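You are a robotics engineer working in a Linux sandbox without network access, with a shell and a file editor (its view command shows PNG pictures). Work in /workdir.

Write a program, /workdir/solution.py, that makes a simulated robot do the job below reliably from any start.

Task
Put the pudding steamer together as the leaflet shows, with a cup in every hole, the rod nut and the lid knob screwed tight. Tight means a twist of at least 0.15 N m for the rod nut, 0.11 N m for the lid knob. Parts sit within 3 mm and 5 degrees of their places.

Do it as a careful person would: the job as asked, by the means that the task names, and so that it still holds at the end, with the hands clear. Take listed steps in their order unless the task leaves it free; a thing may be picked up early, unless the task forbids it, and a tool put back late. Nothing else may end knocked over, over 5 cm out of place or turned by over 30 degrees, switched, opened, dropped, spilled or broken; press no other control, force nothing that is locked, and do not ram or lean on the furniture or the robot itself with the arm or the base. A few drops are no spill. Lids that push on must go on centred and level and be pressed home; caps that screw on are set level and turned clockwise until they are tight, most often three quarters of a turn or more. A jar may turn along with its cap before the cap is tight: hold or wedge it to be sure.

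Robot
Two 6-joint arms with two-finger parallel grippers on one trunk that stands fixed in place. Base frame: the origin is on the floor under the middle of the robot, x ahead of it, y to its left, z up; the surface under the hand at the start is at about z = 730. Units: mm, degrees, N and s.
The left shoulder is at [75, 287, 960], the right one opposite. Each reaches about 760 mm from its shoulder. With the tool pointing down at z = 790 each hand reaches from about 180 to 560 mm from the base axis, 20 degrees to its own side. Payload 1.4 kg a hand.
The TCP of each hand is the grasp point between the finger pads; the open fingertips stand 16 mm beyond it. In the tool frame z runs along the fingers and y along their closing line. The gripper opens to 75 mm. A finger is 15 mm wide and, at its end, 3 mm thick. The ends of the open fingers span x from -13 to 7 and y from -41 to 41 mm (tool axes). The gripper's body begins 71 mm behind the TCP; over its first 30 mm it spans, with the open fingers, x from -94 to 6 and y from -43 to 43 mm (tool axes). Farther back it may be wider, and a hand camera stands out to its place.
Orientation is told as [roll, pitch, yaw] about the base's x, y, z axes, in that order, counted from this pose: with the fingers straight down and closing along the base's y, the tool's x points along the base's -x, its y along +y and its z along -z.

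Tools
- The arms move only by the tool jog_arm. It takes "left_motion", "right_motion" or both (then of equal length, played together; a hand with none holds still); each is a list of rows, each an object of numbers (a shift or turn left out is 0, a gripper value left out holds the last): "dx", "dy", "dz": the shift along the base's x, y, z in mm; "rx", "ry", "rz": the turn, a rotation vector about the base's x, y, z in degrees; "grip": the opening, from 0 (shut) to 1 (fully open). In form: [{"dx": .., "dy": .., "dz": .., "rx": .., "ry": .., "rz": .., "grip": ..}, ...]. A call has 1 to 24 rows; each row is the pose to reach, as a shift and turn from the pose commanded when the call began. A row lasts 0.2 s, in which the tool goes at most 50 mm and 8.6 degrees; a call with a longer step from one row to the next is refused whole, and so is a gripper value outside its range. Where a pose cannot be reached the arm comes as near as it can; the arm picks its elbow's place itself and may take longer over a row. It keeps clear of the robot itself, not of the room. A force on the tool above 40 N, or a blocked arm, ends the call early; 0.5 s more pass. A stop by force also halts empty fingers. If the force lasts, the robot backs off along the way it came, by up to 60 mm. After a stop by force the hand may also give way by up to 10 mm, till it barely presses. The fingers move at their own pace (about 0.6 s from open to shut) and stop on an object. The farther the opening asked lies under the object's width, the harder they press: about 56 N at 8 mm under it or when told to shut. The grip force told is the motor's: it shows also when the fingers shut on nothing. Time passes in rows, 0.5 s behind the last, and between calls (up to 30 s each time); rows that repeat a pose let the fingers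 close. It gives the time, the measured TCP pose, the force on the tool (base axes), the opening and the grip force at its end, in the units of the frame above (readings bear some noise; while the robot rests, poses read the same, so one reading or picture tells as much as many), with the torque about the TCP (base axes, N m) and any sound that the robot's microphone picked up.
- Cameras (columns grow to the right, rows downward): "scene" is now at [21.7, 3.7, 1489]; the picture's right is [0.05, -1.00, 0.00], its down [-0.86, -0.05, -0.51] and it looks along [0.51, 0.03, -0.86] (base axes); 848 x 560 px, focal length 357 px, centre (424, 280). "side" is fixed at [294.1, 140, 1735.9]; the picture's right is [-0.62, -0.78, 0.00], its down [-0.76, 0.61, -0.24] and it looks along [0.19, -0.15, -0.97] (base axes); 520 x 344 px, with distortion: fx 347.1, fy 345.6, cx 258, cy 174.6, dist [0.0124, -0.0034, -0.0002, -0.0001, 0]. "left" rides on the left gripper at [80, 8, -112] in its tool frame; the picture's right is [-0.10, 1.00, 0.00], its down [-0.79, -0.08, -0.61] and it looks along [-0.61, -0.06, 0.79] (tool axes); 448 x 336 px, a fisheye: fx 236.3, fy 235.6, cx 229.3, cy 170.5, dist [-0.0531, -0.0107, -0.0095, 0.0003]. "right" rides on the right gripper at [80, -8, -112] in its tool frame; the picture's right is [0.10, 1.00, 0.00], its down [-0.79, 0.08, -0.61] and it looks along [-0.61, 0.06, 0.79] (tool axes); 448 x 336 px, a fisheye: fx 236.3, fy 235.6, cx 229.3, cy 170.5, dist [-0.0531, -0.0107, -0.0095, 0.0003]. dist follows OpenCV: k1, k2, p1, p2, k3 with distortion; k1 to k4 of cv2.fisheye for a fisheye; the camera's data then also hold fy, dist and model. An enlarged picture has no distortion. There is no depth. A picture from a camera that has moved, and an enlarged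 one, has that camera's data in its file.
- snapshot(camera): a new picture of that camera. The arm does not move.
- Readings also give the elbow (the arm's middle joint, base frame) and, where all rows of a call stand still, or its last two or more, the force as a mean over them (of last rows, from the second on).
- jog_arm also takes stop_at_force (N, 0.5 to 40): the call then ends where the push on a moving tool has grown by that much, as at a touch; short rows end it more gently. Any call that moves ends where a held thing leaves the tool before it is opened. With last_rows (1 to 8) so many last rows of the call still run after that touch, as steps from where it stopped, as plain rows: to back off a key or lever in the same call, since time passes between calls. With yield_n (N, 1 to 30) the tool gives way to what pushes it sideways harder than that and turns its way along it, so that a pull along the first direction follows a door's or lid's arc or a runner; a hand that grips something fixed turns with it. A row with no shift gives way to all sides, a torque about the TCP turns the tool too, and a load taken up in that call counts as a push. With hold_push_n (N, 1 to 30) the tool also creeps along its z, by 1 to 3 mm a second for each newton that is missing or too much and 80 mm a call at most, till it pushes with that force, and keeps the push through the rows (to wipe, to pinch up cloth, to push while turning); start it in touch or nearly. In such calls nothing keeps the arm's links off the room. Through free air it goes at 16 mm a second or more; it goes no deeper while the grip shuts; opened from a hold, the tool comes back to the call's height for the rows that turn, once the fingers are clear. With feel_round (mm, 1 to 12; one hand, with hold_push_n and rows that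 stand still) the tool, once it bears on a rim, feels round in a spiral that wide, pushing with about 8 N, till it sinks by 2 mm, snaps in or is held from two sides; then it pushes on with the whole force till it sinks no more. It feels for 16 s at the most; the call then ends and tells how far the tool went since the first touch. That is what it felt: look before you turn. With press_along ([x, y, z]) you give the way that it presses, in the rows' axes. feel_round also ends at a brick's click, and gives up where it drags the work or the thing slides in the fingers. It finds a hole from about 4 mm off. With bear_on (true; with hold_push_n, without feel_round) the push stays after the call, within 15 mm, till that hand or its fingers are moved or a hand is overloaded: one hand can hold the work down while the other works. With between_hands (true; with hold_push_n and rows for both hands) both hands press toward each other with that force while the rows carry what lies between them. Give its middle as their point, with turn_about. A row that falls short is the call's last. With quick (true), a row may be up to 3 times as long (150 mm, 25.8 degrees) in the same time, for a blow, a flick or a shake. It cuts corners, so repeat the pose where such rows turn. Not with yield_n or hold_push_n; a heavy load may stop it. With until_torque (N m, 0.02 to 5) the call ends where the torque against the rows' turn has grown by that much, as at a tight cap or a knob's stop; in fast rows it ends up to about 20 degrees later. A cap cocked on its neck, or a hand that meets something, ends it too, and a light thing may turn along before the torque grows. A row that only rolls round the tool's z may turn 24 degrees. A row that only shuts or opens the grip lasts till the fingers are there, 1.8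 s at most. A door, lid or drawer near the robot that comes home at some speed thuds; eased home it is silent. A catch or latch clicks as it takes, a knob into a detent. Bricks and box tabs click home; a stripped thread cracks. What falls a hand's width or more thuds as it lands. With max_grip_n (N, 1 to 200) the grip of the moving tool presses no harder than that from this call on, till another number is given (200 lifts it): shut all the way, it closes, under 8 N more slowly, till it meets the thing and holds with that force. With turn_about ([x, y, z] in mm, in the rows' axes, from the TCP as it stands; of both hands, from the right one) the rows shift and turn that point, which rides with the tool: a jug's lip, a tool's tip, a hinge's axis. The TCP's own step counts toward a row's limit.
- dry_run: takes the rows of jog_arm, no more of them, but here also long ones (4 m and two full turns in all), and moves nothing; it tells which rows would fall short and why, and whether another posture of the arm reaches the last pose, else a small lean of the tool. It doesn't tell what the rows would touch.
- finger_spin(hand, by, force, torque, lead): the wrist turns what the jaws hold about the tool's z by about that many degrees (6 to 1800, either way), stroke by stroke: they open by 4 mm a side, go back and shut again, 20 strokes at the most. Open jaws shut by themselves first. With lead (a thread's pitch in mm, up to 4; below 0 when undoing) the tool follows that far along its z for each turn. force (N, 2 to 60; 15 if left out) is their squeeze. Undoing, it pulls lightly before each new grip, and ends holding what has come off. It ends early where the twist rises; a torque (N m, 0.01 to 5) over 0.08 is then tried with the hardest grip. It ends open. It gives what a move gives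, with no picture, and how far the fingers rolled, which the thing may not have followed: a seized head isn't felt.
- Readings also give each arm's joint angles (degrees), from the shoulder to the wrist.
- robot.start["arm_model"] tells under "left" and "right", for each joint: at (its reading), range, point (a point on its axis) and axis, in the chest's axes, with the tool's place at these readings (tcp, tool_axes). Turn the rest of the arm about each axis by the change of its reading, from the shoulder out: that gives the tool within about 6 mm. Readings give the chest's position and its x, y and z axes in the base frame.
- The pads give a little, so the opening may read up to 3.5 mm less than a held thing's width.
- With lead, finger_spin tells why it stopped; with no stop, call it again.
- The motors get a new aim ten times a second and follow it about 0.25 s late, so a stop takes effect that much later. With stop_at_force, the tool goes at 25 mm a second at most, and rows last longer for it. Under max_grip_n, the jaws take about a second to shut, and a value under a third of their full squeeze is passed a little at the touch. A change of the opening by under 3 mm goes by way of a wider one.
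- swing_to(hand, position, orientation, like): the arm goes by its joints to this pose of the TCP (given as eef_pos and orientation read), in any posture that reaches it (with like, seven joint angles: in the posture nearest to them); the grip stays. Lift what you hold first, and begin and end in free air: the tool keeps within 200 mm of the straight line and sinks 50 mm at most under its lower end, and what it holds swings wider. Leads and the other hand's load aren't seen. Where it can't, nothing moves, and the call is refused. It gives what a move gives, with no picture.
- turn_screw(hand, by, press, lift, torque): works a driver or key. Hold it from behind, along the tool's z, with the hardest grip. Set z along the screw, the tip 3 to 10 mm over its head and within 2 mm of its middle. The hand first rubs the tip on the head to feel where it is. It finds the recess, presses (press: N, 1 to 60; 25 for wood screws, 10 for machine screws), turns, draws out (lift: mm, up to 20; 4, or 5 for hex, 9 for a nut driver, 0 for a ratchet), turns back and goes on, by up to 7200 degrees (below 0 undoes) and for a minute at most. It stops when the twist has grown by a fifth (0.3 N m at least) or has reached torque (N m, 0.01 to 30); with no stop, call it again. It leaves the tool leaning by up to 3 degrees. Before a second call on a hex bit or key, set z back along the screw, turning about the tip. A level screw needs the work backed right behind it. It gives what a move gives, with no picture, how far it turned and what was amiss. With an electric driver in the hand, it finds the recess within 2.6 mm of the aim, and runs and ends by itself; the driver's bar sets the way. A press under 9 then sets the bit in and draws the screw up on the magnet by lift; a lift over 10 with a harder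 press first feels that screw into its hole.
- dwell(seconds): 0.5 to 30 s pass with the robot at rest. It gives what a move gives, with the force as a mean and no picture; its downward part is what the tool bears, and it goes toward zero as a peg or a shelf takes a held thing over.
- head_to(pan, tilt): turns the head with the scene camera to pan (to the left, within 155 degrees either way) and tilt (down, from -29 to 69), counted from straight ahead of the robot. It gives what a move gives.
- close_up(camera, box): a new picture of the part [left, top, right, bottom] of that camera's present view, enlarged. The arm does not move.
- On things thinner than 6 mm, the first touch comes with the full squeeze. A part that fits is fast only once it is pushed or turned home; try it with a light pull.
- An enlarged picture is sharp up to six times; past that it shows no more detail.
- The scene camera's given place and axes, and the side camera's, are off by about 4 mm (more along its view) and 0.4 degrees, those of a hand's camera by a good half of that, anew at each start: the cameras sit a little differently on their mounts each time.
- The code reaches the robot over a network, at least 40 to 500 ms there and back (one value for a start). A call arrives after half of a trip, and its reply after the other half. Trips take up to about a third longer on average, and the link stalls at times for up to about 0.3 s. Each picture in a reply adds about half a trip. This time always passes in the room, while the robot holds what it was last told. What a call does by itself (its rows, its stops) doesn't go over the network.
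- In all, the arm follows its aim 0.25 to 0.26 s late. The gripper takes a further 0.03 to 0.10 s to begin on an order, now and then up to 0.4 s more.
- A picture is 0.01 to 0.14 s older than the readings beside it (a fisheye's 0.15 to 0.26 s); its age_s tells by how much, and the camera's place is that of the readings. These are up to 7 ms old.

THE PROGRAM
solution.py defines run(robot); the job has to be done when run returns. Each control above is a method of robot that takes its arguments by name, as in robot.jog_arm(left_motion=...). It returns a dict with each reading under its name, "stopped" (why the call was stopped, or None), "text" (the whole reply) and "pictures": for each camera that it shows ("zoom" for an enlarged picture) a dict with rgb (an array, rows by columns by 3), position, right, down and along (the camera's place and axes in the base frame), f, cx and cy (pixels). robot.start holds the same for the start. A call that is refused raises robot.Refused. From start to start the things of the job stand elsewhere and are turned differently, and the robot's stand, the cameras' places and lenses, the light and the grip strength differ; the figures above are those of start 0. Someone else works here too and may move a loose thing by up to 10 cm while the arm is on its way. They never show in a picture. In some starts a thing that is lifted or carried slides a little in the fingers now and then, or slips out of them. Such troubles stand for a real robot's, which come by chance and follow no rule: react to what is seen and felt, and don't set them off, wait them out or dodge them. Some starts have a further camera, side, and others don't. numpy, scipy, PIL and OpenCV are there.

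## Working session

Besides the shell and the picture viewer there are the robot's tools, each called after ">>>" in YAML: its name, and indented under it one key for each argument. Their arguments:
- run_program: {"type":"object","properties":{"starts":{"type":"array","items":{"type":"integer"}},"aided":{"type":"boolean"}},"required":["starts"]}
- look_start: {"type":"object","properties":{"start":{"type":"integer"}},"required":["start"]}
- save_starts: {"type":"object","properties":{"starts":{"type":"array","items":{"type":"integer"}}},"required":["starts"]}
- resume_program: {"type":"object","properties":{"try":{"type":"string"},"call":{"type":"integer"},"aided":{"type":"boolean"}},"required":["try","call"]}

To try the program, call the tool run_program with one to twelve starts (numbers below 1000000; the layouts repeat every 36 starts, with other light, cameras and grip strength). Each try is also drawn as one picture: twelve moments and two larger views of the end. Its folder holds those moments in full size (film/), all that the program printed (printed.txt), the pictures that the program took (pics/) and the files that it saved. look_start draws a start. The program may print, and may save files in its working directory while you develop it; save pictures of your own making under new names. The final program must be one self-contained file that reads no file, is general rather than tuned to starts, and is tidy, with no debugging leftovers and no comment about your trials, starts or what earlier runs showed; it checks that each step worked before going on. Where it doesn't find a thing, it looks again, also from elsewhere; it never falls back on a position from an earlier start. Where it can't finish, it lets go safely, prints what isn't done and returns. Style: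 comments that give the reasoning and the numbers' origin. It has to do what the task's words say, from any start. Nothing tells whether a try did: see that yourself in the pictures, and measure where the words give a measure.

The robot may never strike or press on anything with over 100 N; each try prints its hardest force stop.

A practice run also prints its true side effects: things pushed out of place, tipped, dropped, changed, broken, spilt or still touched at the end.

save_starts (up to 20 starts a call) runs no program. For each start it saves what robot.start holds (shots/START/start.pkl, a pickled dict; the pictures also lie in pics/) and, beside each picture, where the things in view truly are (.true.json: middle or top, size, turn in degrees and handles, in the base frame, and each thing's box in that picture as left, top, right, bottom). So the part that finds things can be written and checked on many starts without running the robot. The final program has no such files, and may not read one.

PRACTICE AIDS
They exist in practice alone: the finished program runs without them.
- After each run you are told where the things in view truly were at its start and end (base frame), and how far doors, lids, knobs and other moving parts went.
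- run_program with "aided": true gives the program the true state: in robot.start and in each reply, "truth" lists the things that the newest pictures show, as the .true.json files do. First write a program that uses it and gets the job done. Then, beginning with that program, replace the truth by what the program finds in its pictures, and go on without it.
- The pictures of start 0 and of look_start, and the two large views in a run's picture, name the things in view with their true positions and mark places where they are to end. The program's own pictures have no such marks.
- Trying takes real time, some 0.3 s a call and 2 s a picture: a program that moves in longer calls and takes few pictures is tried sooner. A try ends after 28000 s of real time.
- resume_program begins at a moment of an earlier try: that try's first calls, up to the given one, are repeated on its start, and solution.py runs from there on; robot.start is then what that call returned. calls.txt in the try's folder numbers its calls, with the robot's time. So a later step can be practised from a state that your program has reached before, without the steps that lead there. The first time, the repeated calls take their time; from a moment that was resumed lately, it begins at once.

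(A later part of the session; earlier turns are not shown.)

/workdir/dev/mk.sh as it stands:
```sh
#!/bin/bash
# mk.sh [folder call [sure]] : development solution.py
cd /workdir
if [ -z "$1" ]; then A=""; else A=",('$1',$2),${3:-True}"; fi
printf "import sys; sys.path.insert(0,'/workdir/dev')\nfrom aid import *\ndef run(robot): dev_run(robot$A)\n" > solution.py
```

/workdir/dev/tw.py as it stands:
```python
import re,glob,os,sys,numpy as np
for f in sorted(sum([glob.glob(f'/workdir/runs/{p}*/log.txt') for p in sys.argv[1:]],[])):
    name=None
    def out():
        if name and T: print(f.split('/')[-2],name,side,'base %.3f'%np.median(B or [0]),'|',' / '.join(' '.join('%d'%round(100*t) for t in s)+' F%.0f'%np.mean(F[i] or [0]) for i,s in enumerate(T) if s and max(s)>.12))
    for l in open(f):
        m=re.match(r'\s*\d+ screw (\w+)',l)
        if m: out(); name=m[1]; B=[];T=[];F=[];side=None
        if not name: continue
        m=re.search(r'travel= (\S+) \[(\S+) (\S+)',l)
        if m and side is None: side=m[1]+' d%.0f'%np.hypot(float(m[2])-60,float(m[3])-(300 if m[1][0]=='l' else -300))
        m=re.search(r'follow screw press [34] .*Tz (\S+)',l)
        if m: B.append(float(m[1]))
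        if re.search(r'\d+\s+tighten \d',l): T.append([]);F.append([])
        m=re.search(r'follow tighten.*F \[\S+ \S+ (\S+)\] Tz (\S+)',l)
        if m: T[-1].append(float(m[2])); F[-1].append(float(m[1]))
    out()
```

```bash
cd /workdir; cat src/head.txt src/s1_geometry.py src/s2_parts.py
```

```text
"""Puts the pudding steamer together as its leaflet shows.

The leaflet's order: the footed tier into the pan, three cups, the spacer tube, the flat tier, three
more cups, the rod nut screwed tight, the lid, and the lid knob screwed tight.

The head's camera finds the parts. The arms' readings are far coarser than the fits between the parts,
so the hand's camera measures the part and its seat before each touch, and checks the result after it.
Whatever goes wrong raises Trouble; the hands then draw back, everything is found anew, and the job
goes on from what is seen.
"""

import heapq
import itertools
from collections import namedtuple

import cv2
import numpy as np
from scipy.spatial import KDTree

# ======================================================================================
# Geometry. Poses are 4 x 4 matrices; lengths are in mm and angles in degrees.
# ======================================================================================

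UP = np.array([0.0, 0.0, 1.0])
DOWN = np.diag([-1.0, 1.0, -1.0])  # the tool's axes at orientation [0, 0, 0]
RANDOM = np.random.default_rng(0)


class Trouble(Exception):
    """A step did not work; the message says what was seen or felt."""


def turn(vector):
    """Rotation matrix of a rotation vector."""
    return cv2.Rodrigues(np.radians(np.asarray(vector, float)))[0]


def turn_of(matrix):
    """Rotation vector of a rotation matrix."""
    return np.degrees(cv2.Rodrigues(np.ascontiguousarray(matrix))[0].ravel())


def rx(angle):
    return turn([angle, 0, 0])


def ry(angle):
    return turn([0, angle, 0])


def rz(angle):
    return turn([0, 0, angle])


def pose(rotation=np.eye(3), place=(0, 0, 0)):
    result = np.eye(4)
    result[:3, :3], result[:3, 3] = rotation, place
    return result


def inverse(frame):
    return pose(frame[:3, :3].T, -frame[:3, :3].T @ frame[:3, 3])


def carry(frame, points):
    """Points given in a frame, told in that frame's parent."""
    return np.asarray(points, float) @ frame[:3, :3].T + frame[:3, 3]


def shifted(frame, shift):
    return pose(frame[:3, :3], frame[:3, 3] + shift)


def turned(frame, rotation, pivot):
    return pose(rotation @ frame[:3, :3], rotation @ (frame[:3, 3] - pivot) + pivot)


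def nudged(frame, step, pivot=None):
    """A pose after a step of three shifts and three turns, the turns about the pivot."""
    return shifted(turned(frame, turn(step[3:]), frame[:3, 3] if pivot is None else pivot), step[:3])


def step_between(start, end):
    return np.r_[end[:3, 3] - start[:3, 3], turn_of(end[:3, :3] @ start[:3, :3].T)]


def length(vector):
    return float(np.linalg.norm(vector))


def unit(vectors):
    return vectors / (np.linalg.norm(vectors, axis=-1, keepdims=True) + 1e-12)


def heading(vector):
    return float(np.degrees(np.arctan2(vector[1], vector[0])))


def toward(angle):
    """The level unit vector with this heading."""
    return rz(angle)[:, 0]


def wrap(angle, period=360.0):
    return (angle + period / 2) % period - period / 2


def level_distance(start, end):
    return length((end - start)[:2])


def lean_of(frame):
    """The angle between a pose's z axis and the vertical."""
    return float(np.degrees(np.arccos(np.clip(frame[2, 2], -1, 1))))


def swing(start, end):
    """The shortest rotation that takes one unit vector to another."""
    axis = np.cross(start, end)
    return turn(unit(axis) * np.degrees(np.arctan2(length(axis), start @ end)))


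def tool_axes(yaw, pitch):
    """The tool's axes with the closing line level and the fingers pitched forward from straight down."""
    return rz(yaw) @ ry(-pitch) @ DOWN


# ======================================================================================
# The steamer's parts. Each is a solid of revolution with its origin in the middle of its
# underside; the sizes were measured on the parts in enlarged pictures.
# ======================================================================================

TABLE = 730.0  # the height of the surface, as given
BOARD_THICKNESS = 12.0
BOARD_HALF = np.array([170.0, 319.5])

# Columns of an edge point: where it is, the way its edge runs, the way into the face it bounds,
# a point just off the surface for testing sight, whether that face is the brighter side (+1),
# the darker (-1) or either (0), and by how many mm the drawing may be off.
PLACE, TANGENT, INWARD, PROBE, SHADE, SLACK = slice(0, 3), slice(3, 6), slice(6, 9), slice(9, 12), 12, 13


def edge_rows(place, tangent, inward, probe, shade, slack):
    columns = np.broadcast_arrays(place, tangent, inward, place + probe)
    return np.c_[np.hstack(columns), np.tile([shade, slack], (len(place), 1))]


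def ring(radius, height, kind, shade=0, slack=0.1, centre=(0, 0)):
    """A circular edge: round a face that looks up ("top"), a hole in one ("hole"), or a wall's lower end ("foot")."""
    angles = np.linspace(0, 2 * np.pi, int(np.clip(10 * np.sqrt(radius) - 8, 6, 80)), endpoint=False)
    out = np.stack([np.cos(angles), np.sin(angles), 0 * angles], 1)
    inward, probe = {"top": (-out, 0.5 * UP), "hole": (out, 0.5 * UP), "foot": (UP, 0.5 * out)}[kind]
    return edge_rows([*centre, height] + radius * out, np.cross(UP, out), inward, probe, shade, slack)


def line(start, end, inward, shade=0, slack=0.1, spacing=3.0):
    start, end = np.array(start, float), np.array(end, float)
    count = max(2, int(length(end - start) / spacing))
    places = start + (np.arange(count)[:, None] + 0.5) / count * (end - start)
    return edge_rows(places, unit(end - start), inward, 0.5 * UP - 0.5 * np.array(inward), shade, slack)


def rectangle(near, far, half_width, height, **style):
    """The outline of a level face that runs along x."""
    corners = np.array([[near, -half_width, height], [far, -half_width, height],
                        [far, half_width, height], [near, half_width, height]])
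    return np.concatenate([line(a, b, np.cross(UP, unit(b - a)), **style)
                           for a, b in zip(corners, np.roll(corners, -1, 0))])


class Shape:
    """A turned shape: its outline as (radius, height), its edges, and walls whose contours show.
    Upright posts, each as (x, y, radius, height), stand for what is not round."""

    def __init__(self, outline, edges, walls=(), holes=(), dome=(), feet=(), posts=()):
        self.outline, self.edges = np.array(outline, float), np.concatenate(edges)
        self.walls, self.holes, self.dome, self.posts = walls, holes, np.array(dome, float), posts
        self.radius, self.height = self.outline.max(0)
        self.skin = np.concatenate([ring(*corner, "top")[:, PLACE] for corner in outline] + [np.reshape(feet, (-1, 3))])
        # A map, in mm by radius and height, of the distance to the shape with all under it filled in.
        solid = np.zeros((200, 150), np.uint8)
        for (r0, z0), (r1, z1) in zip(self.outline, self.outline[1:]):
            cv2.fillPoly(solid, [np.int32(np.round([(r0, 50), (r0, z0 + 50), (r1, z1 + 50), (r1, 50)]))], 1)
        self.distances = cv2.distanceTransform(1 - solid, cv2.DIST_L2, 5) - cv2.distanceTransform(solid, cv2.DIST_L2, 5)

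    def distance(self, points):
        """How far points (in the shape's axes) are from it; below zero inside, and true up to 50 mm."""
        radius, height = np.hypot(points[:, 0], points[:, 1]), points[:, 2]
        result = self.distances[np.clip(height + 50.5, 0, 199).astype(int), np.clip(radius + 0.5, 0, 149).astype(int)]
        for x, y, size, top in self.posts:
            result = np.minimum(result, np.maximum(np.hypot(points[:, 0] - x, points[:, 1] - y) - size, height - top))
        return result

    def edges_from(self, frame, eye):
        """All edge points, with the contours as they run when seen from the eye."""
        rows = [self.edges]
        local = carry(inverse(frame), eye)
        for (r0, z0), (r1, z1), shade, slack in self.walls:
            taper = (r1 - r0) / (z1 - z0)
            cosine = (r0 + taper * (local[2] - z0)) / (length(local[:2]) + 1e-9)
            if abs(cosine) < 1:
                for side in (-1, 1):
                    out = toward(heading(local) + side * np.degrees(np.arccos(cosine)))
                    rows.append(line(r0 * out + z0 * UP, r1 * out + z1 * UP, -out, shade, slack, 2.5))
        for below, corner, above in zip(self.dome, self.dome[1:], self.dome[2:]):
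            # A dome's contour runs where the slope below a corner and the slope above it face different ways.
            points = ring(*corner, "top", 0, 0.4)
            out, sight = -points[:, INWARD], local - points[:, PLACE]
            facing = [(out * sight).sum(1) * dz - sight[:, 2] * dr > 0 for dr, dz in (corner - below, above - corner)]
            points[:, INWARD] -= UP
            points[:, PROBE] += 0.5 * out
            rows.append(points[facing[0] != facing[1]])
        rows = np.concatenate(rows)
        axes = frame[:3, :3].T
        return np.c_[carry(frame, rows[:, PLACE]), rows[:, TANGENT] @ axes, rows[:, INWARD] @ axes,
                     carry(frame, rows[:, PROBE]), rows[:, SHADE:]]

    def hides(self, points, eye):
        """Whether the shape stands between each point and the eye (both in its own axes)."""
        rays, middle = eye - points, UP * self.height / 2 - points
        share = np.clip((rays * middle).sum(1) / (rays ** 2).sum(1), 0, 1)
        near = np.linalg.norm(middle - share[:, None] * rays, axis=1) < np.hypot(self.radius, self.height / 2)
        result = np.zeros(len(points), bool)
        if not near.any():
            return result
        (x, y, z), (dx, dy, dz) = points[near].T[:, :, None], rays[near].T[:, :, None]
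        (r0, z0), (r1, z1) = self.outline[:-1].T, self.outline[1:].T
        level = z0 == z1
        taper = (r1 - r0) / np.where(level, 1, z1 - z0)
        radius, growth = r0 + taper * (z - z0), taper * dz
        a, b, c = dx * dx + dy * dy - growth ** 2, x * dx + y * dy - radius * growth, x * x + y * y - radius ** 2
        with np.errstate(invalid="ignore", divide="ignore"):
            for sign in (-1, 1):
                t = np.where(level, (z0 - z) / dz, (-b + sign * np.sqrt(b * b - a * c)) / a)
                hit_x, hit_y, hit_z = x + t * dx, y + t * dy, z + t * dz
                reach = np.hypot(hit_x, hit_y)
                hit = (t > 0) & (t < 1) & np.where(level, (reach - r0) * (reach - r1) < 0, (hit_z - z0) * (hit_z - z1) < 0)
                for hole_x, hole_y in self.holes:
                    hit &= np.hypot(hit_x - hole_x, hit_y - hole_y) > HOLE_RADIUS
                result[near] |= hit.any(1)
        return result


class Board(Shape):
    """The board that the parts are laid out on; its origin is in the middle of its top."""

    def hides(self, points, eye):
        crossing = points + (eye - points) * (points[:, 2:] / (points[:, 2:] - eye[2]))
        return (points[:, 2] < 0) & (abs(crossing[:, :2]) < BOARD_HALF).all(1)


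HOLE_RADIUS = 21.8
HOLES = [41.0 * toward(angle)[:2] for angle in (0, 120, 240)]
STEAM_HOLES = [radius * toward(angle + side)[:2] for angle in (60, 180, 300)
               for radius, side in ((30, 0), (44, 0), (58, 0), (56, 14), (56, -14))]
DOME = [(75.9, 1), (74.2, 58.9), (71.1, 65.1), (64.3, 69.8), (55.6, 74.6), (42, 80.3), (22, 85.3), (3, 87.8)]


def plate_edges(height):
    return ([ring(69, height, "top", 1)] + [ring(HOLE_RADIUS, height, "hole", 1, centre=hole) for hole in HOLES]
            + [ring(2, height, "hole", 1, 0.2, hole) for hole in STEAM_HOLES])


def bore_edges(height):
    """The mouth of the tube or of the flat tier's hub: a bright face, a chamfer and the dark bore."""
    return [ring(8, height, "top", 1), ring(5.6, height, "hole", 1, 0.15), ring(4.4, height - 1.3, "hole", 1, 0.15)]


SHAPES = {
    "board": Board([(0, 0)], [rectangle(-BOARD_HALF[0], BOARD_HALF[0], BOARD_HALF[1], 0, slack=1.0, spacing=15)],
                   posts=[(-110, y, 5, 12) for y in (-142, -202)]),
    "pan": Shape([(0, 0), (72, 0), (74, 32), (80, 34), (81, 45.3), (79, 45.3), (78, 34), (72, 34), (71, 2), (0, 2)],
                 [ring(81, 45.3, "top", 1, 0.3)] + [rectangle(*ends, 19.5, 29.5, slack=0.8) for ends in ((-103, -60), (60, 103))],
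                 posts=[(x, y, 11, 30) for x in (-94, -80, 80, 94) for y in (-10, 10)]),
    "footed tier": Shape([(0, 23.7), (69, 23.7), (69, 25.7), (4, 25.7), (4, 92), (3, 93.4), (0, 93.4)],
                         plate_edges(25.7) + [ring(3, 93.4, "top", 1)], [((4, 28), (4, 91), 0, 0.1)], HOLES,
                         feet=[51 * toward(angle) for angle in (60, 180, 300)]),
    "flat tier": Shape([(4.4, 0), (69, 0), (69, 2.2), (8, 2.2), (8, 16), (5.6, 16), (4.4, 14.7), (4.4, 0)],
                       plate_edges(2.2) + bore_edges(16), [((8, 3), (8, 16), 0, 0.1)], HOLES),
    "cup": Shape([(0, 0), (16.6, 0), (21.2, 19.8), (24.7, 20), (24.7, 30), (25.5, 31.3), (23.9, 31.3), (23.9, 21), (20.4, 21),
                  (15.6, 1), (0, 1)],
                 [ring(25.6, 31.3, "top", 1, 0.2), ring(20.4, 21, "hole", 0, 0.2), ring(15.4, 1, "top", 0, 0.3),
                  ring(24.7, 20, "foot", 0, 0.4), ring(16.6, 0, "foot", 0, 0.4)],
                 [((16.6, 0), (21.2, 19.8), 0, 0.4), ((24.7, 20), (24.7, 30), 0, 0.4)]),
    "tube": Shape([(4.4, 0), (8, 0), (8, 40), (5.6, 40), (4.4, 38.7), (4.4, 0)],
                  bore_edges(40) + [ring(8, 0, "foot")], [((8, 1), (8, 39), 0, 0.1)]),
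    "nut": Shape([(4.1, 0), (9, 0), (9, 5), (12.4, 5), (12.4, 17), (11.5, 17.7), (4.1, 17.7), (4.1, 0)],
                 [ring(12.3, 17.2, "top", 1, 0.4), ring(4.1, 17.7, "hole", 1), ring(12.4, 5, "foot", 0, 0.4),
                  ring(9, 0, "foot", 0, 0.2)], [((12.5, 5), (12.5, 17), 0, 0.3), ((9, 0), (9, 5), 0, 0.2)]),
    # The lid's wall mirrors what is round it, so its edges there count for little.
    "lid": Shape(DOME + [(3, 96.8), (1.7, 98), (0, 98)], [ring(75.9, 1, "foot", 0, 2), ring(3, 87.8, "foot", 0, 0.2), ring(1.7, 98, "top")],
                 [(*DOME[:2], 0, 2), ((3, 88), (3, 96.8), 0, 0.1)], dome=DOME),
    "knob": Shape([(0, 0), (10.8, 0), (10.8, 12), (16, 14), (16, 24.2), (13.1, 27.2), (0, 27.2)],
                  [ring(13.1, 27.2, "top"), ring(16, 24.2, "top"), ring(16, 14, "foot", 0, 0.3),
                   ring(10.8, 0, "foot", 0, 0.3)], [((16, 14), (16, 24), 0, 0.1), ((10.8, 0), (10.8, 12), 0, 0.2)]),
}


def resting(shape, axes, spot):
    """The pose in which a shape with these axes just touches the surface, its middle over the spot."""
    return pose(axes, spot - axes[:, 2] * [1, 1, 0] * shape.height / 2 - (shape.skin @ axes[2]).min() * UP)


class Gripper:
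    """The gripper at one opening, in the tool's axes. A finger is a three-cornered plate: its edge on the
    camera's side is straight, its end 10 mm wide and 3 mm thick, and its far edge slants back at 45 degrees."""

    def __init__(self, opening):
        self.half = opening / 2

    @staticmethod
    def thickness(depth):
        return np.interp(depth, [-50, -10, 16], [24, 7.7, 2.9])

    def edges_from(self, frame, eye):
        """The fingers' outline as the hand's camera sees it; this is only used in the tool's axes."""
        rows = []
        for side in (-1, 1):
            tip, knee, root = ([5.5, side * (self.half + self.thickness(z)), z] for z in (16, -10, -30))
            across = np.array([0, side, 0])
            rows += [line(tip, knee, -across, -1, 0.2, 1.5), line(knee, root, -across, -1, 0.3, 1.5),
                     line([5.5, side * self.half, 16], tip, -UP, -1, 0.1, 0.5),
                     line([-4.5, side * self.half, 16], [-40, side * self.half, -20], across, -1, 0.3)]
        return np.concatenate(rows)

    def hides(self, points, eye):
        """Whether a finger or the body, each grown by 1.5 mm, stands between each point and the eye."""
        blocks = [[((1, 0, 0), 7), ((0, 0, 1), 17.5), ((-1, 0, 1.1), 24), ((0, -side, 0), 1.5 - self.half),
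                   ((0, side, 0.3), self.half + 9.2), ((0, 0, -1), 70)] for side in (-1, 1)]
        blocks.append([((1, 0, 0), 9), ((-1, 0, 0), 96), ((0, 1, 0), 65), ((0, -1, 0), 65), ((0, 0, 1), -56), ((0, 0, -1), 200)])
        result = np.zeros(len(points), bool)
        for block in blocks:
            normals, limits = (np.array(column, float) for column in zip(*block))
            rate = (eye - points) @ normals.T + 1e-9
            crossing = (limits - points @ normals.T) / rate
            result |= np.where(rate < 0, crossing, 0).max(1).clip(0) < np.where(rate > 0, crossing, 1).min(1).clip(None, 1)
        return result

    def points(self):
        """Points on the fingers, the body and the camera, for keeping clear of things."""
        rim = [(5.5, z) for z in range(16, -57, -8)] + [(-4.5 - s, 16 - s) for s in range(0, 45, 5)] + [(-64, -38), (-80, -48)]
        fingers = [(x, side * (self.half + outer * self.thickness(z)), z) for x, z in rim for side in (-1, 1) for outer in (0, 1)]
        body = itertools.product((-94, -70, -45, -20, 6), (-50, -25, 0, 25, 50), (-58, -100))
        camera = itertools.product((65, 82, 99), (-22, 0, 22), (-100, -118, -136))
        return np.array(fingers + list(body) + list(camera), float)


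KNOWN = np.array([0.4, 0.4, 0.2, 0.15, 0.15, 0.3])  # the doubt in the pose of a part at rest that has been seen well


class Body:
    """Anything with a pose; a part also has a name and a shape."""

    def __init__(self, frame, name=None, shape=None):
        self.pose, self.name, self.shape = frame, name, shape or SHAPES.get(name)
        self.doubt = KNOWN  # standard deviations of the pose: three shifts and three turns, in the base's axes

    def place(self, height=0.0):
        """The point on its axis at this height."""
        return carry(self.pose, height * UP)

    def middle(self):
        return self.place(self.shape.height / 2)

    def skin(self):
        return carry(self.pose, self.shape.skin)

    def distance(self, points):
        return self.shape.distance(carry(inverse(self.pose), points)).min()
```

```bash
cd /workdir; cat dev/aid.py; ls runs | tail -12
```

```text
# development wrappers: logs, pictures of fits, states for resuming. Nothing here changes what the program does.
from lib import *
import lib, functools, traceback
def fmt(w):
    if isinstance(w,np.ndarray): return '['+' '.join('%.1f'%x for x in w.ravel())+']'
    if isinstance(w,(float,np.floating)): return '%.2f'%w
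    return str(w)
LOG=open('log.txt','w'); N=[0]; CALLS=[0]; STATE={'truth':None,'clock':0,'depth':0,'t0':time.time()}
def log(*words): LOG.write(f'{CALLS[0]:4d} '+'  '*STATE['depth']+' '.join(map(fmt,words))+'\n'); LOG.flush()
def caller(n=2):
    f=sys._getframe(n)
    while f.f_code.co_filename.endswith('aid.py') or f.f_code.co_name.startswith('<'): f=f.f_back
    return f.f_code.co_name
def note(what,fit):
    N[0]+=1; name=f'{CALLS[0]:04d}_{N[0]:03d}_{what}'
    moved=[f'{p.name[:4]}{fmt(step_between(p.pose,fit.pose_of(p,minor=False)))}' for p in fit.parts if p.name and np.abs(step_between(p.pose,fit.pose_of(p,minor=False))).max()>.8][:3]
    log('*',name,*(['cam',step_between(fit.camera.pose,fit.pose_of(fit.camera))] if what!='inspect_held' else []),*[f'{(p.name or "g")[:4]}:{fit.count(p)}:{fit.support(p):.2f}' for p in fit.parts if fit.count(p)>8],*moved)
    ims=[]
    for k,v in enumerate(fit.views):
        p=v['picture']; keep=p.rgb; p.rgb=np.uint8(np.clip(keep,0,255)); ims.append(overlay(fit,k,(448 if len(fit.views)>1 or p.height<500 else p.height)/p.height,r=.9)); p.rgb=keep
    if ims: Image.fromarray(np.hstack(ims)).save(name+'.jpg',quality=85)
    al=[fit.camera]+fit.parts+fit.screens
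    pickle.dump(dict(what=what,pics=[dict(p.raw,rgb=np.uint8(np.clip(p.raw['rgb'],0,255))) for p in fit.pictures],major=fit.major,cam=fit.camera.pose,camfit=fit.pose_of(fit.camera),parts=[(p.name,p.pose,fit.pose_of(p),p.doubt) for p in fit.parts],screens=[(p.name,p.pose,getattr(p.shape,'half',0)) for p in fit.screens],
        freedoms=[([al.index(b) for b in f.bodies if b in al],f.basis,f.pivot) for f in fit.freedoms],truth=STATE.get('truth')),open(name+'.pkl','wb'))
_refine=Fit.refine
def refine(self,*a,**k):
    r=_refine(self,*a,**k); who=caller()
    if who not in ('adjust','find_turn','find_board','tried'): note(who,self)
    return r
Fit.refine=refine
_pi=Picture.__init__
def pi(self,d): _pi(self,d); self.raw=d
Picture.__init__=pi
_call=Link.call
def call(self,control,**k):
    try: r=_call(self,control,**k)
    except Trouble as e: log('!! refused',e); raise
    CALLS[0]+=1; STATE['clock']=r.get('clock',STATE['clock'])
    if r.get('truth'): STATE['truth']=r['truth']
    odd=[l for l in r.get('text','').split('\n') if any(w in l.lower() for w in ('sound','hear','left the','slip','out of reach','microph'))]
    if r.get('stopped') or odd: log('!!',control,r.get('stopped'),odd)
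    return r
Link.call=call
def true_of(part):
    c=[t for t in STATE['truth'] or [] if NAMES.get(t['name'])==part.name]
    return min(c,key=lambda t:length(part.middle()-t['centre'])) if c else None
def versus(S,parts):
    out=[]
    for p in parts:
        t=true_of(p); out.append(f'{p.name[:4]}{fmt(p.middle())}l{lean_of(p.pose):.0f}'+(f' e{fmt(p.middle()-t["centre"])}t{t["tilt"]:.0f}' if t else ''))
    return '; '.join(out)
def desc(arm,tool): return f"{arm.name[0]}{np.degrees(np.arcsin(np.clip(tool[2,0],-1,1)))*-1:.0f}/{wrap(heading(tool[:3,1])-90-heading(tool[:3,3]-arm.shoulder)):.0f}"
def trace(cls,name,before=None,after=None,static=False):
    f=getattr(cls,name)
    def g(*a,**k):
        if before: log(name,*before(*a,**k)); STATE['depth']+=1
        try: r=f(*a,**k)
        except Trouble as e:
            if not getattr(e,'told',0): log('!! TROUBLE in',name,e); e.told=1
            raise
        finally: STATE['depth']-=bool(before)
        if after: log(name+'=',*after(r,*a,**k))
        return r
    setattr(cls,name,staticmethod(g) if static else g)
def feel(arm): return ('F',np.array(arm.reading('force')),'Tz',arm.reading('torque')[2],'w',arm.opening())
trace(Arm,'land',None,lambda r,arm,goal,*a,**k:(caller(3),'miss',step_between(goal,arm.pose()),*feel(arm)))
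trace(Arm,'slide',None,lambda r,arm,goal,*a,**k:(caller(3),goal[:3,3],'miss',step_between(goal,arm.pose()),*feel(arm)))
trace(Arm,'grip',None,lambda r,arm,*a,**k:(*a,*feel(arm)))
trace(Hands,'travel',None,lambda r,H,arm,goal,*a,**k:(desc(arm,goal),goal[:3,3],'miss',step_between(goal,arm.pose())))
trace(Hands,'pick',lambda H,p,m:(p.name,p.middle(),'lean',lean_of(p.pose),desc(m.arm,p.pose@inverse(m.hold)),'cost',m.cost))
trace(Hands,'put',lambda H,arm,seat:(seat.name,seat.place()),lambda r,H,arm,seat:(versus(H.scene,[H.scene.one('pan'),seat.part]),))
trace(Hands,'set_down',lambda H,m:(desc(m.arm,m.goal@inverse(m.hold)),m.goal[:3,3],lean_of(m.goal)))
trace(Hands,'pass_gate',lambda arm,aim,look,*a:a,lambda r,*a:(r,),static=True)
trace(Hands,'screw',lambda H,seat:(seat.name,))
trace(Hands,'tighten',lambda arm,tool,*a:a,lambda r,*a:r,static=True)
trace(Hands,'pull_pan',lambda H,pull:(pull,))
trace(Hands,'centre_tiers',lambda H,t:(t,H.tiers_off()))
trace(Hands,'see_stack',None,lambda r,H,*a:(H.tiers_off(),versus(H.scene,H.scene.stack()[:2])))
trace(Hands,'look_at',None,lambda r,H,arm,p,*a:(versus(H.scene,[p]),*[f'over seat {fmt(p.place()-s.place())}' for s in H.scene.seats if s.part is p]))
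trace(Hands,'calibrate',lambda H,arm:(arm.name,))
trace(Hands,'put_aside',lambda H,arm:(arm.name,))
trace(Hands,'go_to_view',None,None)
trace(Scene,'survey',lambda S,h:(),lambda r,S,h:(versus(S,S.parts),'MISSING',S.missing(h)))
trace(Scene,'search_stack',lambda S,p,n,**k:(n,k))
_follow=Arm.follow
def follow(self,*a,**k):
    r=_follow(self,*a,**k)
    if caller() in ('tighten','screw','put'): log('follow',caller(),'press',k.get('press',0),'miss',self.miss(),*feel(self))
    return r
Arm.follow=follow
class Pk(pickle.Pickler):
    def persistent_id(s,o):
        if isinstance(o,Link): return 'link'
        if isinstance(o,Shape): return 'shape:'+next(n for n,x in SHAPES.items() if x is o)
class Up(pickle.Unpickler):
    def persistent_load(s,i): return s.link if i=='link' else SHAPES[i[6:]]
def checkpoint(job,what):
    log(f'===== {what} clock {STATE["clock"]:.0f} real {time.time()-STATE["t0"]:.0f}'); Pk(open(f'state_{CALLS[0]}.pkl','wb')).dump(job)
_step=Job.step
def step(self,seat): checkpoint(self,f'seat {self.scene.seats.index(seat)} {seat.name}'); return _step(self,seat)
Job.step=step
_stock=Job.take_stock
def take_stock(self,*a,**k): checkpoint(self,'take_stock'); return _stock(self,*a,**k)
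Job.take_stock=take_stock
def restore(folder,call,robot=None,link=None):
    u=Up(open(f'/workdir/runs/{folder}/state_{call}.pkl','rb')); u.link=link or Link(robot); CALLS[0]=call; job=u.load()
    job.hands.planner.__dict__.setdefault('failures',[]); job.hands.planner.__dict__.setdefault('movable',['nut','knob']); job.hands.planner.__dict__.setdefault('attempt',None); job.scene.__dict__.setdefault('clutter',KDTree(np.zeros((0,2)))); return job
def dev_run(robot,resume=None,sure=True):
    try:
        if resume:
            job=restore(*resume,robot)
            job.sure=sure
            if not sure:
                for arm in job.hands.arms: arm.aim,arm.target,arm.way=arm.read(),arm.joints(),np.zeros(6)
        else: job=Job(robot)
        job.run()
    except Exception: log(traceback.format_exc()); raise
    finally: log(f'===== end clock {STATE["clock"]:.0f} real {time.time()-STATE["t0"]:.0f}')
def test_round():
    """once: forget the small parts and find them again from the hands"""
    f=Hands.look_round
    def g(self):
        Hands.look_round=f; keep=list(self.scene.parts)
        gone=[p for p in keep if p.name in ('nut','knob','tube')]+sorted([p for p in keep if p.name=='cup'],key=lambda p:-p.place()[0]-500*(lean_of(p.pose)>10))[:2]
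        self.scene.parts=[p for p in keep if p not in gone]; t=time.time(); log('ROUND gone',versus(self.scene,gone))
        f(self); log('ROUND found',versus(self.scene,[p for p in self.scene.parts if p not in keep]),'missing',self.scene.missing(),time.time()-t)
        self.scene.parts=keep
    Hands.look_round=g
    _s=Survey.search
    def search(self,wanted,*a):
        r=_s(self,wanted,*a)
        if self.screens:
            log('  round:',versus(self.scene,r)); pickle.dump((self.picture.raw,self.camera.pose,self.screens[0].pose,self.scene.board.pose,[(p.name,p.pose) for p in self.known if p not in r],wanted),open(f'round_{CALLS[0]}.pkl','wb'))
        return r
    Survey.search=search
039_start17
040_start36
040_start40
040_start41
040_start49
041_start41
041_start75
041_start77
041_start82
042_start41
043_start41
044_start41
```

```bash
cd /workdir; python3 dev/build.py; cp solution.py /tmp/built_v7.py; dev/mk.sh; cat solution.py; head -c 600 dev/lib.py
```

```text
unused arg edges_from frame
unused arg edges_from eye
undefined set()
2251 lines; longest 149
import sys; sys.path.insert(0,'/workdir/dev')
from aid import *
def run(robot): dev_run(robot)
# loads the sections of the solution into this namespace
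import glob as _g, pickle, time, sys, os
for _f in sorted(_g.glob('/workdir/src/s[0-9]*.py')):
    exec(compile(open(_f).read(),_f,'exec'))
np.set_printoptions(precision=2,suppress=True,linewidth=170)
from PIL import Image
NAMES={'steamer pan':'pan','footed tier':'footed tier','spacer tube':'tube','flat tier':'flat tier','pudding cup':'cup','domed lid':'lid','rod nut':'nut','lid knob':'knob','steamer board':'board'}
def load(f): return pickle.load(open(f,'rb'))
def truth_parts(truth):
    out=[]
    for t in truth:
        n=NAMES.get(t[
```

>>> run_program:
  starts: [113,44,47,42]
  aided: true

```text
start 113: the program ran to its end; ended at 1364 s after 844 calls; force stops 0; side effects: none; picture: runs/045_start113/film.png
truly, at the start (base frame, mm): steamer pan middle [640.0, 30.0, 765.0], turned -90.0 degrees; footed tier middle [473.0, 40.0, 788.0], turned -90.0 degrees; spacer tube middle [501.0, -151.0, 762.0], turned -170.0 degrees; flat tier middle [643.0, -177.0, 750.0], turned 8.0 degrees; pudding cup middle [432.0, 313.0, 758.0], turned 90.0 degrees; pudding cup middle [432.0, 232.0, 758.0], turned 90.0 degrees; pudding cup middle [432.0, 151.0, 758.0], turned 90.0 degrees; pudding cup middle [513.0, 313.0, 758.0], turned 90.0 degrees; pudding cup middle [513.0, 232.0, 758.0], turned 90.0 degrees; pudding cup middle [513.0, 151.0, 758.0], turned 90.0 degrees; domed lid middle [656.0, 275.0, 791.0], turned -87.0 degrees; rod nut middle [508.0, -70.0, 751.0], turned 154.0 degrees; lid knob middle [378.0, -95.0, 744.0], turned 1.0 degrees; green t-shirt middle [536.0, 490.0, 760.0], its own corners (two of the hem, then the upper outer ends) [[557.0, 535.0, 736.0], [522.0, 483.0, 761.0], [625.0, 579.0, 736.0], [453.0, 520.0, 735.0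]], the middle of its top edge [633.0, 410.0, 737.0], 20% lying open; steamer board middle [565.0, 30.0, 741.0], turned -90.0 degrees; folded maroon t-shirt middle [585.0, -423.0, 761.0], turned -89.0 degrees
truly, at the end (base frame, mm): steamer pan middle [492.0, -16.0, 765.0], turned -93.0 degrees; footed tier middle [492.0, -15.0, 791.0], turned -152.0 degrees; spacer tube middle [492.0, -15.0, 790.0], turned 133.0 degrees; flat tier middle [492.0, -15.0, 818.0], turned -32.0 degrees; pudding cup middle [512.0, -53.0, 766.0], turned -1.0 degrees; pudding cup middle [515.0, 19.0, 766.0], turned -3.0 degrees; pudding cup middle [452.0, -15.0, 766.0], turned -3.0 degrees; pudding cup middle [514.0, 18.0, 809.0], turned -18.0 degrees; pudding cup middle [451.0, -15.0, 809.0], turned -18.0 degrees; pudding cup middle [511.0, -54.0, 809.0], turned 3.0 degrees; domed lid middle [492.0, -18.0, 825.0], turned 125.0 degrees; rod nut middle [492.0, -15.0, 836.0], turned 78.0 degrees; lid knob middle [492.0, -18.0, 878.0], turned -41.0 degrees; green t-shirt middle [536.0, 490.0, 760.0], its own corners (two of the hem, then the upper outer ends) [[557.0, 535.0, 736.0], [522.0, 483.0, 761.0], [625.0, 579.0, 736.0], [453.0, 520.0, 735.0]], the middle of its top edge [633.0, 410.0, 737.0], 20% lying open; folded maroon t-shirt middle [585.0, -423.0, 761.0], turned -89.0 degrees; folded grey t-shirt middle [593.0, -418.0, 740.0], turned -91.0 degrees
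Setback: the right arm stopped: stopped in row 16 (right hand): the held thing left the tool; the commanded pose is now the measured one.
Setback: the flat tier is not where it was expected: 5% of its edges are seen.
The steamer is put together.

start 44: the program ran to its end; ended at 1418 s after 844 calls; force stops 0; side effects: none; picture: runs/045_start44/film.png
truly, at the start (base frame, mm): steamer pan middle [693.0, 38.0, 765.0], turned -90.0 degrees; footed tier middle [514.0, 4.0, 788.0], turned -87.0 degrees; spacer tube middle [566.0, -232.0, 762.0], turned -101.0 degrees; flat tier middle [694.0, -184.0, 750.0], turned -90.0 degrees; pudding cup middle [483.0, 319.0, 758.0], turned 90.0 degrees; pudding cup middle [417.0, 245.0, 751.0], turned -139.0 degrees; pudding cup middle [454.0, 150.0, 758.0], turned -175.0 degrees; pudding cup middle [564.0, 320.0, 758.0], turned 90.0 degrees; pudding cup middle [564.0, 239.0, 758.0], turned 90.0 degrees; pudding cup middle [530.0, 158.0, 758.0], turned -13.0 degrees; domed lid middle [696.0, 260.0, 791.0], turned 90.0 degrees; rod nut middle [456.0, -222.0, 751.0], turned 55.0 degrees; lid knob middle [429.0, -116.0, 744.0], turned -160.0 degrees; green t-shirt middle [586.0, 490.0, 760.0], its own corners (two of the hem, then the upper outer ends) [[607.0, 535.0, 736.0], [572.0, 483.0, 761.0], [675.0, 579.0, 736.0], [503.0, 520.0, 735.0]], the middle of its top edge [683.0, 410.0, 737.0], 20% lying open; folded maroon t-shirt middle [635.0, -423.0, 761.0], turned -89.0 degrees
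truly, at the end (base frame, mm): steamer pan middle [519.0, 61.0, 765.0], turned -92.0 degrees; footed tier middle [519.0, 61.0, 791.0], turned -93.0 degrees; spacer tube middle [519.0, 60.0, 790.0], turned -89.0 degrees; flat tier middle [519.0, 60.0, 818.0], turned -93.0 degrees; pudding cup middle [501.0, 97.0, 766.0], turned 40.0 degrees; pudding cup middle [496.0, 26.0, 809.0], turned 138.0 degrees; pudding cup middle [561.0, 59.0, 766.0], turned 174.0 degrees; pudding cup middle [560.0, 57.0, 809.0], turned 48.0 degrees; pudding cup middle [500.0, 97.0, 809.0], turned 56.0 degrees; pudding cup middle [498.0, 26.0, 766.0], turned -97.0 degrees; domed lid middle [518.0, 61.0, 825.0], turned 50.0 degrees; rod nut middle [519.0, 61.0, 836.0], turned 78.0 degrees; lid knob middle [518.0, 61.0, 878.0], turned -142.0 degrees; green t-shirt middle [586.0, 490.0, 760.0], its own corners (two of the hem, then the upper outer ends) [[607.0, 535.0, 736.0], [572.0, 483.0, 761.0], [675.0, 579.0, 736.0], [503.0, 520.0, 735.0]], the middle of its top edge [683.0, 410.0, 737.0], 20% lying open; folded maroon t-shirt middle [635.0, -423.0, 761.0], turned -89.0 degrees
The steamer is put together.

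start 47: the program ran to its end; ended at 1455 s after 837 calls; force stops 0; side effects: none; picture: runs/045_start47/film.png
truly, at the start (base frame, mm): steamer pan middle [680.0, -17.0, 765.0], turned -91.0 degrees; footed tier middle [513.0, -4.0, 788.0], turned -91.0 degrees; spacer tube middle [504.0, -120.0, 762.0], turned 40.0 degrees; flat tier middle [676.0, -239.0, 750.0], turned -91.0 degrees; pudding cup middle [476.0, 270.0, 758.0], turned 89.0 degrees; pudding cup middle [475.0, 189.0, 758.0], turned 89.0 degrees; pudding cup middle [483.0, 112.0, 758.0], turned 146.0 degrees; pudding cup middle [557.0, 268.0, 758.0], turned 89.0 degrees; pudding cup middle [556.0, 187.0, 758.0], turned 89.0 degrees; pudding cup middle [555.0, 106.0, 758.0], turned 89.0 degrees; domed lid middle [688.0, 205.0, 791.0], turned 89.0 degrees; rod nut middle [445.0, -116.0, 751.0], turned 146.0 degrees; lid knob middle [439.0, -258.0, 756.0], turned -14.0 degrees; green t-shirt middle [586.0, 440.0, 760.0], its own corners (two of the hem, then the upper outer ends) [[607.0, 485.0, 736.0], [572.0, 433.0, 761.0], [675.0, 529.0, 736.0], [503.0, 470.0, 735.0]], the middle of its top edge [683.0, 360.0, 737.0], 20% lying open; steamer board middle [605.0, -16.0, 741.0], turned -91.0 degrees
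truly, at the end (base frame, mm): steamer pan middle [516.0, -37.0, 765.0], turned -92.0 degrees; footed tier middle [515.0, -37.0, 791.0], turned -151.0 degrees; flat tier middle [515.0, -37.0, 818.0], turned -152.0 degrees; pudding cup middle [537.0, -2.0, 766.0], turned 12.0 degrees; pudding cup middle [535.0, -71.0, 766.0], turned 25.0 degrees; pudding cup middle [475.0, -36.0, 766.0], turned 90.0 degrees; pudding cup middle [534.0, -73.0, 809.0], turned 7.0 degrees; pudding cup middle [536.0, -2.0, 809.0], turned 23.0 degrees; pudding cup middle [474.0, -36.0, 809.0], turned -13.0 degrees; domed lid middle [515.0, -38.0, 825.0], turned 40.0 degrees; rod nut middle [515.0, -37.0, 836.0], turned 91.0 degrees; lid knob middle [515.0, -38.0, 878.0], turned 33.0 degrees; green t-shirt middle [586.0, 440.0, 760.0], its own corners (two of the hem, then the upper outer ends) [[607.0, 485.0, 736.0], [572.0, 433.0, 761.0], [675.0, 529.0, 736.0], [503.0, 470.0, 735.0]], the middle of its top edge [683.0, 360.0, 737.0], 20% lying open; folded maroon t-shirt middle [635.0, -473.0, 761.0], turned -89.0 degrees; folded grey t-shirt middle [643.0, -468.0, 740.0], turned -91.0 degrees
The steamer is put together.

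start 42: the program ran to its end; ended at 1548 s after 827 calls; force stops 0; side effects: none; picture: runs/045_start42/film.png
truly, at the start (base frame, mm): steamer pan middle [590.0, -20.0, 765.0], turned -90.0 degrees; footed tier middle [423.0, -10.0, 788.0], turned -90.0 degrees; spacer tube middle [491.0, -286.0, 762.0], turned 110.0 degrees; flat tier middle [590.0, -242.0, 750.0], turned -90.0 degrees; pudding cup middle [348.0, 275.0, 758.0], turned 136.0 degrees; pudding cup middle [382.0, 182.0, 758.0], turned 90.0 degrees; pudding cup middle [382.0, 101.0, 758.0], turned 90.0 degrees; pudding cup middle [463.0, 263.0, 758.0], turned 90.0 degrees; pudding cup middle [463.0, 182.0, 758.0], turned 90.0 degrees; pudding cup middle [463.0, 101.0, 758.0], turned 90.0 degrees; domed lid middle [595.0, 202.0, 791.0], turned 90.0 degrees; rod nut middle [469.0, -150.0, 751.0], turned -100.0 degrees; lid knob middle [374.0, -167.0, 756.0], turned 168.0 degrees; green t-shirt middle [486.0, 440.0, 760.0], its own corners (two of the hem, then the upper outer ends) [[507.0, 485.0, 736.0], [472.0, 433.0, 761.0], [575.0, 529.0, 736.0], [403.0, 470.0, 735.0]], the middle of its top edge [583.0, 360.0, 737.0], 20% lying open; steamer board middle [515.0, -20.0, 741.0], turned -90.0 degrees; wash tray middle [612.0, 440.0, 755.0], turned -90.0 degrees
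truly, at the end (base frame, mm): steamer pan middle [505.0, -55.0, 765.0], turned -99.0 degrees; footed tier middle [505.0, -55.0, 791.0], turned 144.0 degrees; flat tier middle [505.0, -55.0, 818.0], turned 141.0 degrees; pudding cup middle [546.0, -60.0, 766.0], turned -22.0 degrees; pudding cup middle [480.0, -89.0, 766.0], turned -40.0 degrees; pudding cup middle [488.0, -18.0, 766.0], turned -49.0 degrees; pudding cup middle [479.0, -87.0, 809.0], turned -59.0 degrees; pudding cup middle [545.0, -63.0, 809.0], turned -45.0 degrees; pudding cup middle [490.0, -17.0, 809.0], turned -54.0 degrees; domed lid middle [504.0, -55.0, 825.0], turned 33.0 degrees; rod nut middle [505.0, -55.0, 836.0], turned 157.0 degrees; lid knob middle [504.0, -55.0, 878.0], turned -170.0 degrees; green t-shirt middle [486.0, 440.0, 760.0], its own corners (two of the hem, then the upper outer ends) [[507.0, 485.0, 736.0], [472.0, 433.0, 761.0], [575.0, 529.0, 736.0], [403.0, 470.0, 735.0]], the middle of its top edge [583.0, 360.0, 737.0], 20% lying open; folded maroon t-shirt middle [535.0, -473.0, 761.0], turned -89.0 degrees; folded grey t-shirt middle [543.0, -468.0, 740.0], turned -91.0 degrees; wash tray middle [612.0, 440.0, 755.0], turned -90.0 degrees
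Setback: the cup is not where it was expected: 2% of its edges are seen.
The steamer is put together.
```

```bash
cd /workdir/dev; python3 tw.py 045; for s in 113 44 47 42; do echo == $s; grep -E '=====|TROUBLE|!!' ../runs/045_start$s/log.txt | cut -c1-170 | grep -E 'TROUBLE|!!|end'; done; grep -n -A60 'seat 10 lid' ../runs/045_start113/log.txt | cut -c1-220 | grep -vE '\* ' | tail -45
```

```text
045_start113 nut r25/50 d510 base 0.030 | 8 27 41 34 F20
045_start113 knob r35/60 d508 base 0.025 | 25 37 25 F16
045_start42 nut r30/70 d517 base 0.025 | 26 35 23 F20
045_start42 knob r30/60 d511 base 0.030 | 4 4 13 21 34 32 F16
045_start44 nut r-0/39 d270 base 0.030 | 3 1 1 5 1 2 15 23 34 22 F20
045_start44 knob l30/60 d518 base 0.035 | 2 9 15 33 26 F15
045_start47 nut r35/60 d516 base 0.040 | 7 1 0 9 9 17 20 14 39 25 F18
045_start47 knob r35/50 d518 base 0.030 | 3 3 10 5 16 10 26 30 F15
== 113
  72   !! jog_arm stopped in row 16 (right hand): the held thing left the tool; the commanded pose is now the measured one ['stopped in row 16 (right hand): the held thin
  72   !! TROUBLE in travel the right arm stopped: stopped in row 16 (right hand): the held thing left the tool; the commanded pose is now the measured one
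 223   !! TROUBLE in look_at the flat tier is not where it was expected: 5% of its edges are seen
 844 ===== end clock 1363 real 1674
== 44
 844 ===== end clock 1416 real 1682
== 47
 837 ===== end clock 1454 real 1739
== 42
 225   !! TROUBLE in look_at the cup is not where it was expected: 2% of its edges are seen
 827 ===== end clock 1545 real 1809
615: 598 ===== seat 10 lid clock 969 real 1068
616- 599 travel= r20/0 [484.3 -17.1 882.8] miss [0.4 -1.2 -0.3 0.0 -0.4 -0.0]
618- 601 see_stack= [-1.4 2.1 0.0 0.0 0.0 -49.0] pan[483.0 -12.5 764.6]l0 e[-12.0 -0.5 -0.4]t0; foot[484.3 -14.6 791.1]l0 e[-11.7 -1.6 0.1]t0
619- 601 centre_tiers 1.50 [-1.4 2.1 0.0 0.0 0.0 -49.0]
620- 602   travel= r20/0 [482.6 -15.8 881.5] miss [-0.1 -1.8 1.2 -0.4 -0.4 -0.2]
622- 604   look_at= nut[484.3 -14.9 835.4]l0 e[-11.7 -1.9 -0.6]t0 over seat [0.0 0.0 0.4]
623- 605   land= approach miss [0.2 -0.2 1.8 0.1 -0.4 -0.1] F [0.2 0.0 0.6] Tz -0.02 w 40.40
624- 606   slide= sink [482.5 -16.0 847.3] miss [0.0 0.1 0.9 0.0 -0.3 0.0] F [0.4 0.8 0.1] Tz 0.00 w 40.40
626- 608   look_at= nut[484.5 -16.0 835.4]l0 e[-11.5 -3.0 -0.6]t0 over seat [0.0 0.0 0.4]
627- 609   grip= 0 200 F [0.8 0.9 0.6] Tz 0.01 w 23.80
629- 611   see_stack= [-1.5 2.3 0.0 0.0 0.0 -43.3] pan[482.5 -13.3 764.6]l0 e[-12.5 -1.3 -0.4]t0; foot[484.0 -15.5 791.1]l0 e[-12.0 -2.5 0.1]t0
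631- 615   see_stack= [1.1 1.6 0.0 0.0 0.0 -0.1] pan[483.1 -13.7 764.6]l0 e[-11.9 -1.7 -0.4]t0; foot[482.1 -15.2 791.1]l0 e[-10.9 -3.2 -0.9]t0
633- 618   see_stack= [0.3 0.2 0.0 0.0 0.0 0.8] pan[483.6 -13.5 764.6]l0 e[-11.4 -1.5 -0.4]t0; foot[483.3 -13.7 791.1]l0 e[-11.7 -2.7 -0.9]t0
634- 619   grip= 35.80 F [1.3 0.2 0.2] Tz -0.02 w 35.90
635- 620   slide= leave_stack [483.0 -11.3 886.3] miss [2.6 1.5 5.7 0.1 -0.8 -0.1] F [-1.0 -1.5 -0.2] Tz -0.03 w 35.90
637- 622   see_stack= [0.3 0.1 0.0 0.0 0.0 1.0] pan[483.7 -14.0 764.6]l0 e[-11.3 -2.0 -0.4]t0; foot[483.4 -14.1 791.1]l0 e[-11.6 -3.1 0.1]t0
638- 622 pick lid [647.7 271.4 790.0] lean 0.00 l35/0 cost 8.46
639- 623   travel= r-0/39 [270.0 -470.0 990.0] miss [0.2 1.0 1.4 -0.4 -0.3 0.1]
640- 624   travel= l35/0 [643.4 271.6 874.9] miss [2.6 0.1 3.3 -0.2 -0.6 -0.2]
642- 626   look_at= lid[647.4 270.0 790.0]l0 e[-8.6 -5.0 -1.0]t0
643- 627   land= approach miss [1.0 0.1 -2.2 -0.2 0.0 -0.0] F [-1.4 -0.3 -0.7] Tz 0.02 w 22.30
644- 628   slide= sink [643.0 270.2 845.4] miss [2.4 0.7 2.7 -0.2 -0.3 -0.0] F [0.2 -0.1 0.5] Tz -0.02 w 22.30
645- 629   slide= sink [643.0 270.2 845.4] miss [2.5 -0.2 1.3 -0.2 -0.7 -0.1] F [0.4 -0.2 2.3] Tz 0.01 w 22.30
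647- 631   look_at= lid[647.9 270.7 790.0]l0 e[-8.1 -4.3 -1.0]t0
648- 632   grip= 0 200 F [-0.9 -0.6 0.3] Tz 0.05 w 4.30
649- 633   slide= pick [644.5 270.6 882.0] miss [-5.6 0.4 -11.0 0.0 1.8 -0.1] F [-0.9 0.6 -2.2] Tz 0.02 w 4.30
651- 635 put lid [483.7 -14.0 776.0]
652- 637   travel= l36/-0 [480.8 -11.8 987.0] miss [-2.7 0.4 -10.0 0.7 1.2 -0.4]
653- 639   land= put miss [0.1 0.0 -0.6 0.3 -0.3 0.4] F [1.2 -0.5 -2.1] Tz 0.01 w 4.30
656- 642   land= put miss [-0.3 -0.2 -2.0 0.3 -0.1 0.3] F [0.9 -1.4 -1.6] Tz 0.01 w 4.30
659- 644   pass_gate 68 3 False
660- 645     land= pass_gate miss [0.2 -1.2 -0.7 0.2 -0.1 0.3] F [-0.4 1.0 -0.3] Tz 0.00 w 4.30
661- 646     slide= pass_gate [480.1 -12.3 940.0] miss [-1.5 -0.2 -1.1 0.2 -0.1 0.3] F [-0.8 0.5 -0.8] Tz -0.01 w 4.30
662- 646   pass_gate= [0.0 0.0 0.0]
663- 647   land= put miss [-0.8 -0.1 -0.1 0.1 -0.3 0.2] F [-0.4 0.8 -1.0] Tz 0.04 w 4.30
666- 649   pass_gate 11.30 1 False
667- 653     land= pass_gate miss [0.6 -0.1 1.5 0.2 -0.1 0.2] F [-0.3 -0.3 -1.3] Tz 0.03 w 4.30
668- 654     slide= pass_gate [480.3 -12.3 883.3] miss [-0.2 1.3 0.3 0.2 0.2 -0.1] F [-0.8 0.2 -0.1] Tz -0.01 w 4.30
669- 654   pass_gate= [0.0 0.0 0.0]
670- 655   slide= lower [480.3 -12.3 880.0] miss [0.2 0.6 1.9 0.1 -0.0 -0.1] F [-0.6 -0.2 -1.1] Tz 0.01 w 4.30
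671- 656   grip= 14 F [0.2 -0.9 -0.3] Tz 0.00 w 14.20
672- 657   slide= let_go [482.0 -13.1 922.5] miss [4.0 -1.3 4.9 -0.4 -0.8 -0.0] F [-2.5 1.1 -0.7] Tz 0.02 w 14.20
674- 659   look_at= lid[482.9 -13.7 825.3]l0 e[-12.1 -1.7 0.3]t0 over seat [-0.2 0.2 0.3]
675- 659 put= pan[482.8 -13.7 764.6]l0 e[-12.2 -1.7 -0.4]t0; lid[483.2 -13.8 825.0]l0 e[-11.8 -1.8 0.0]t0
```

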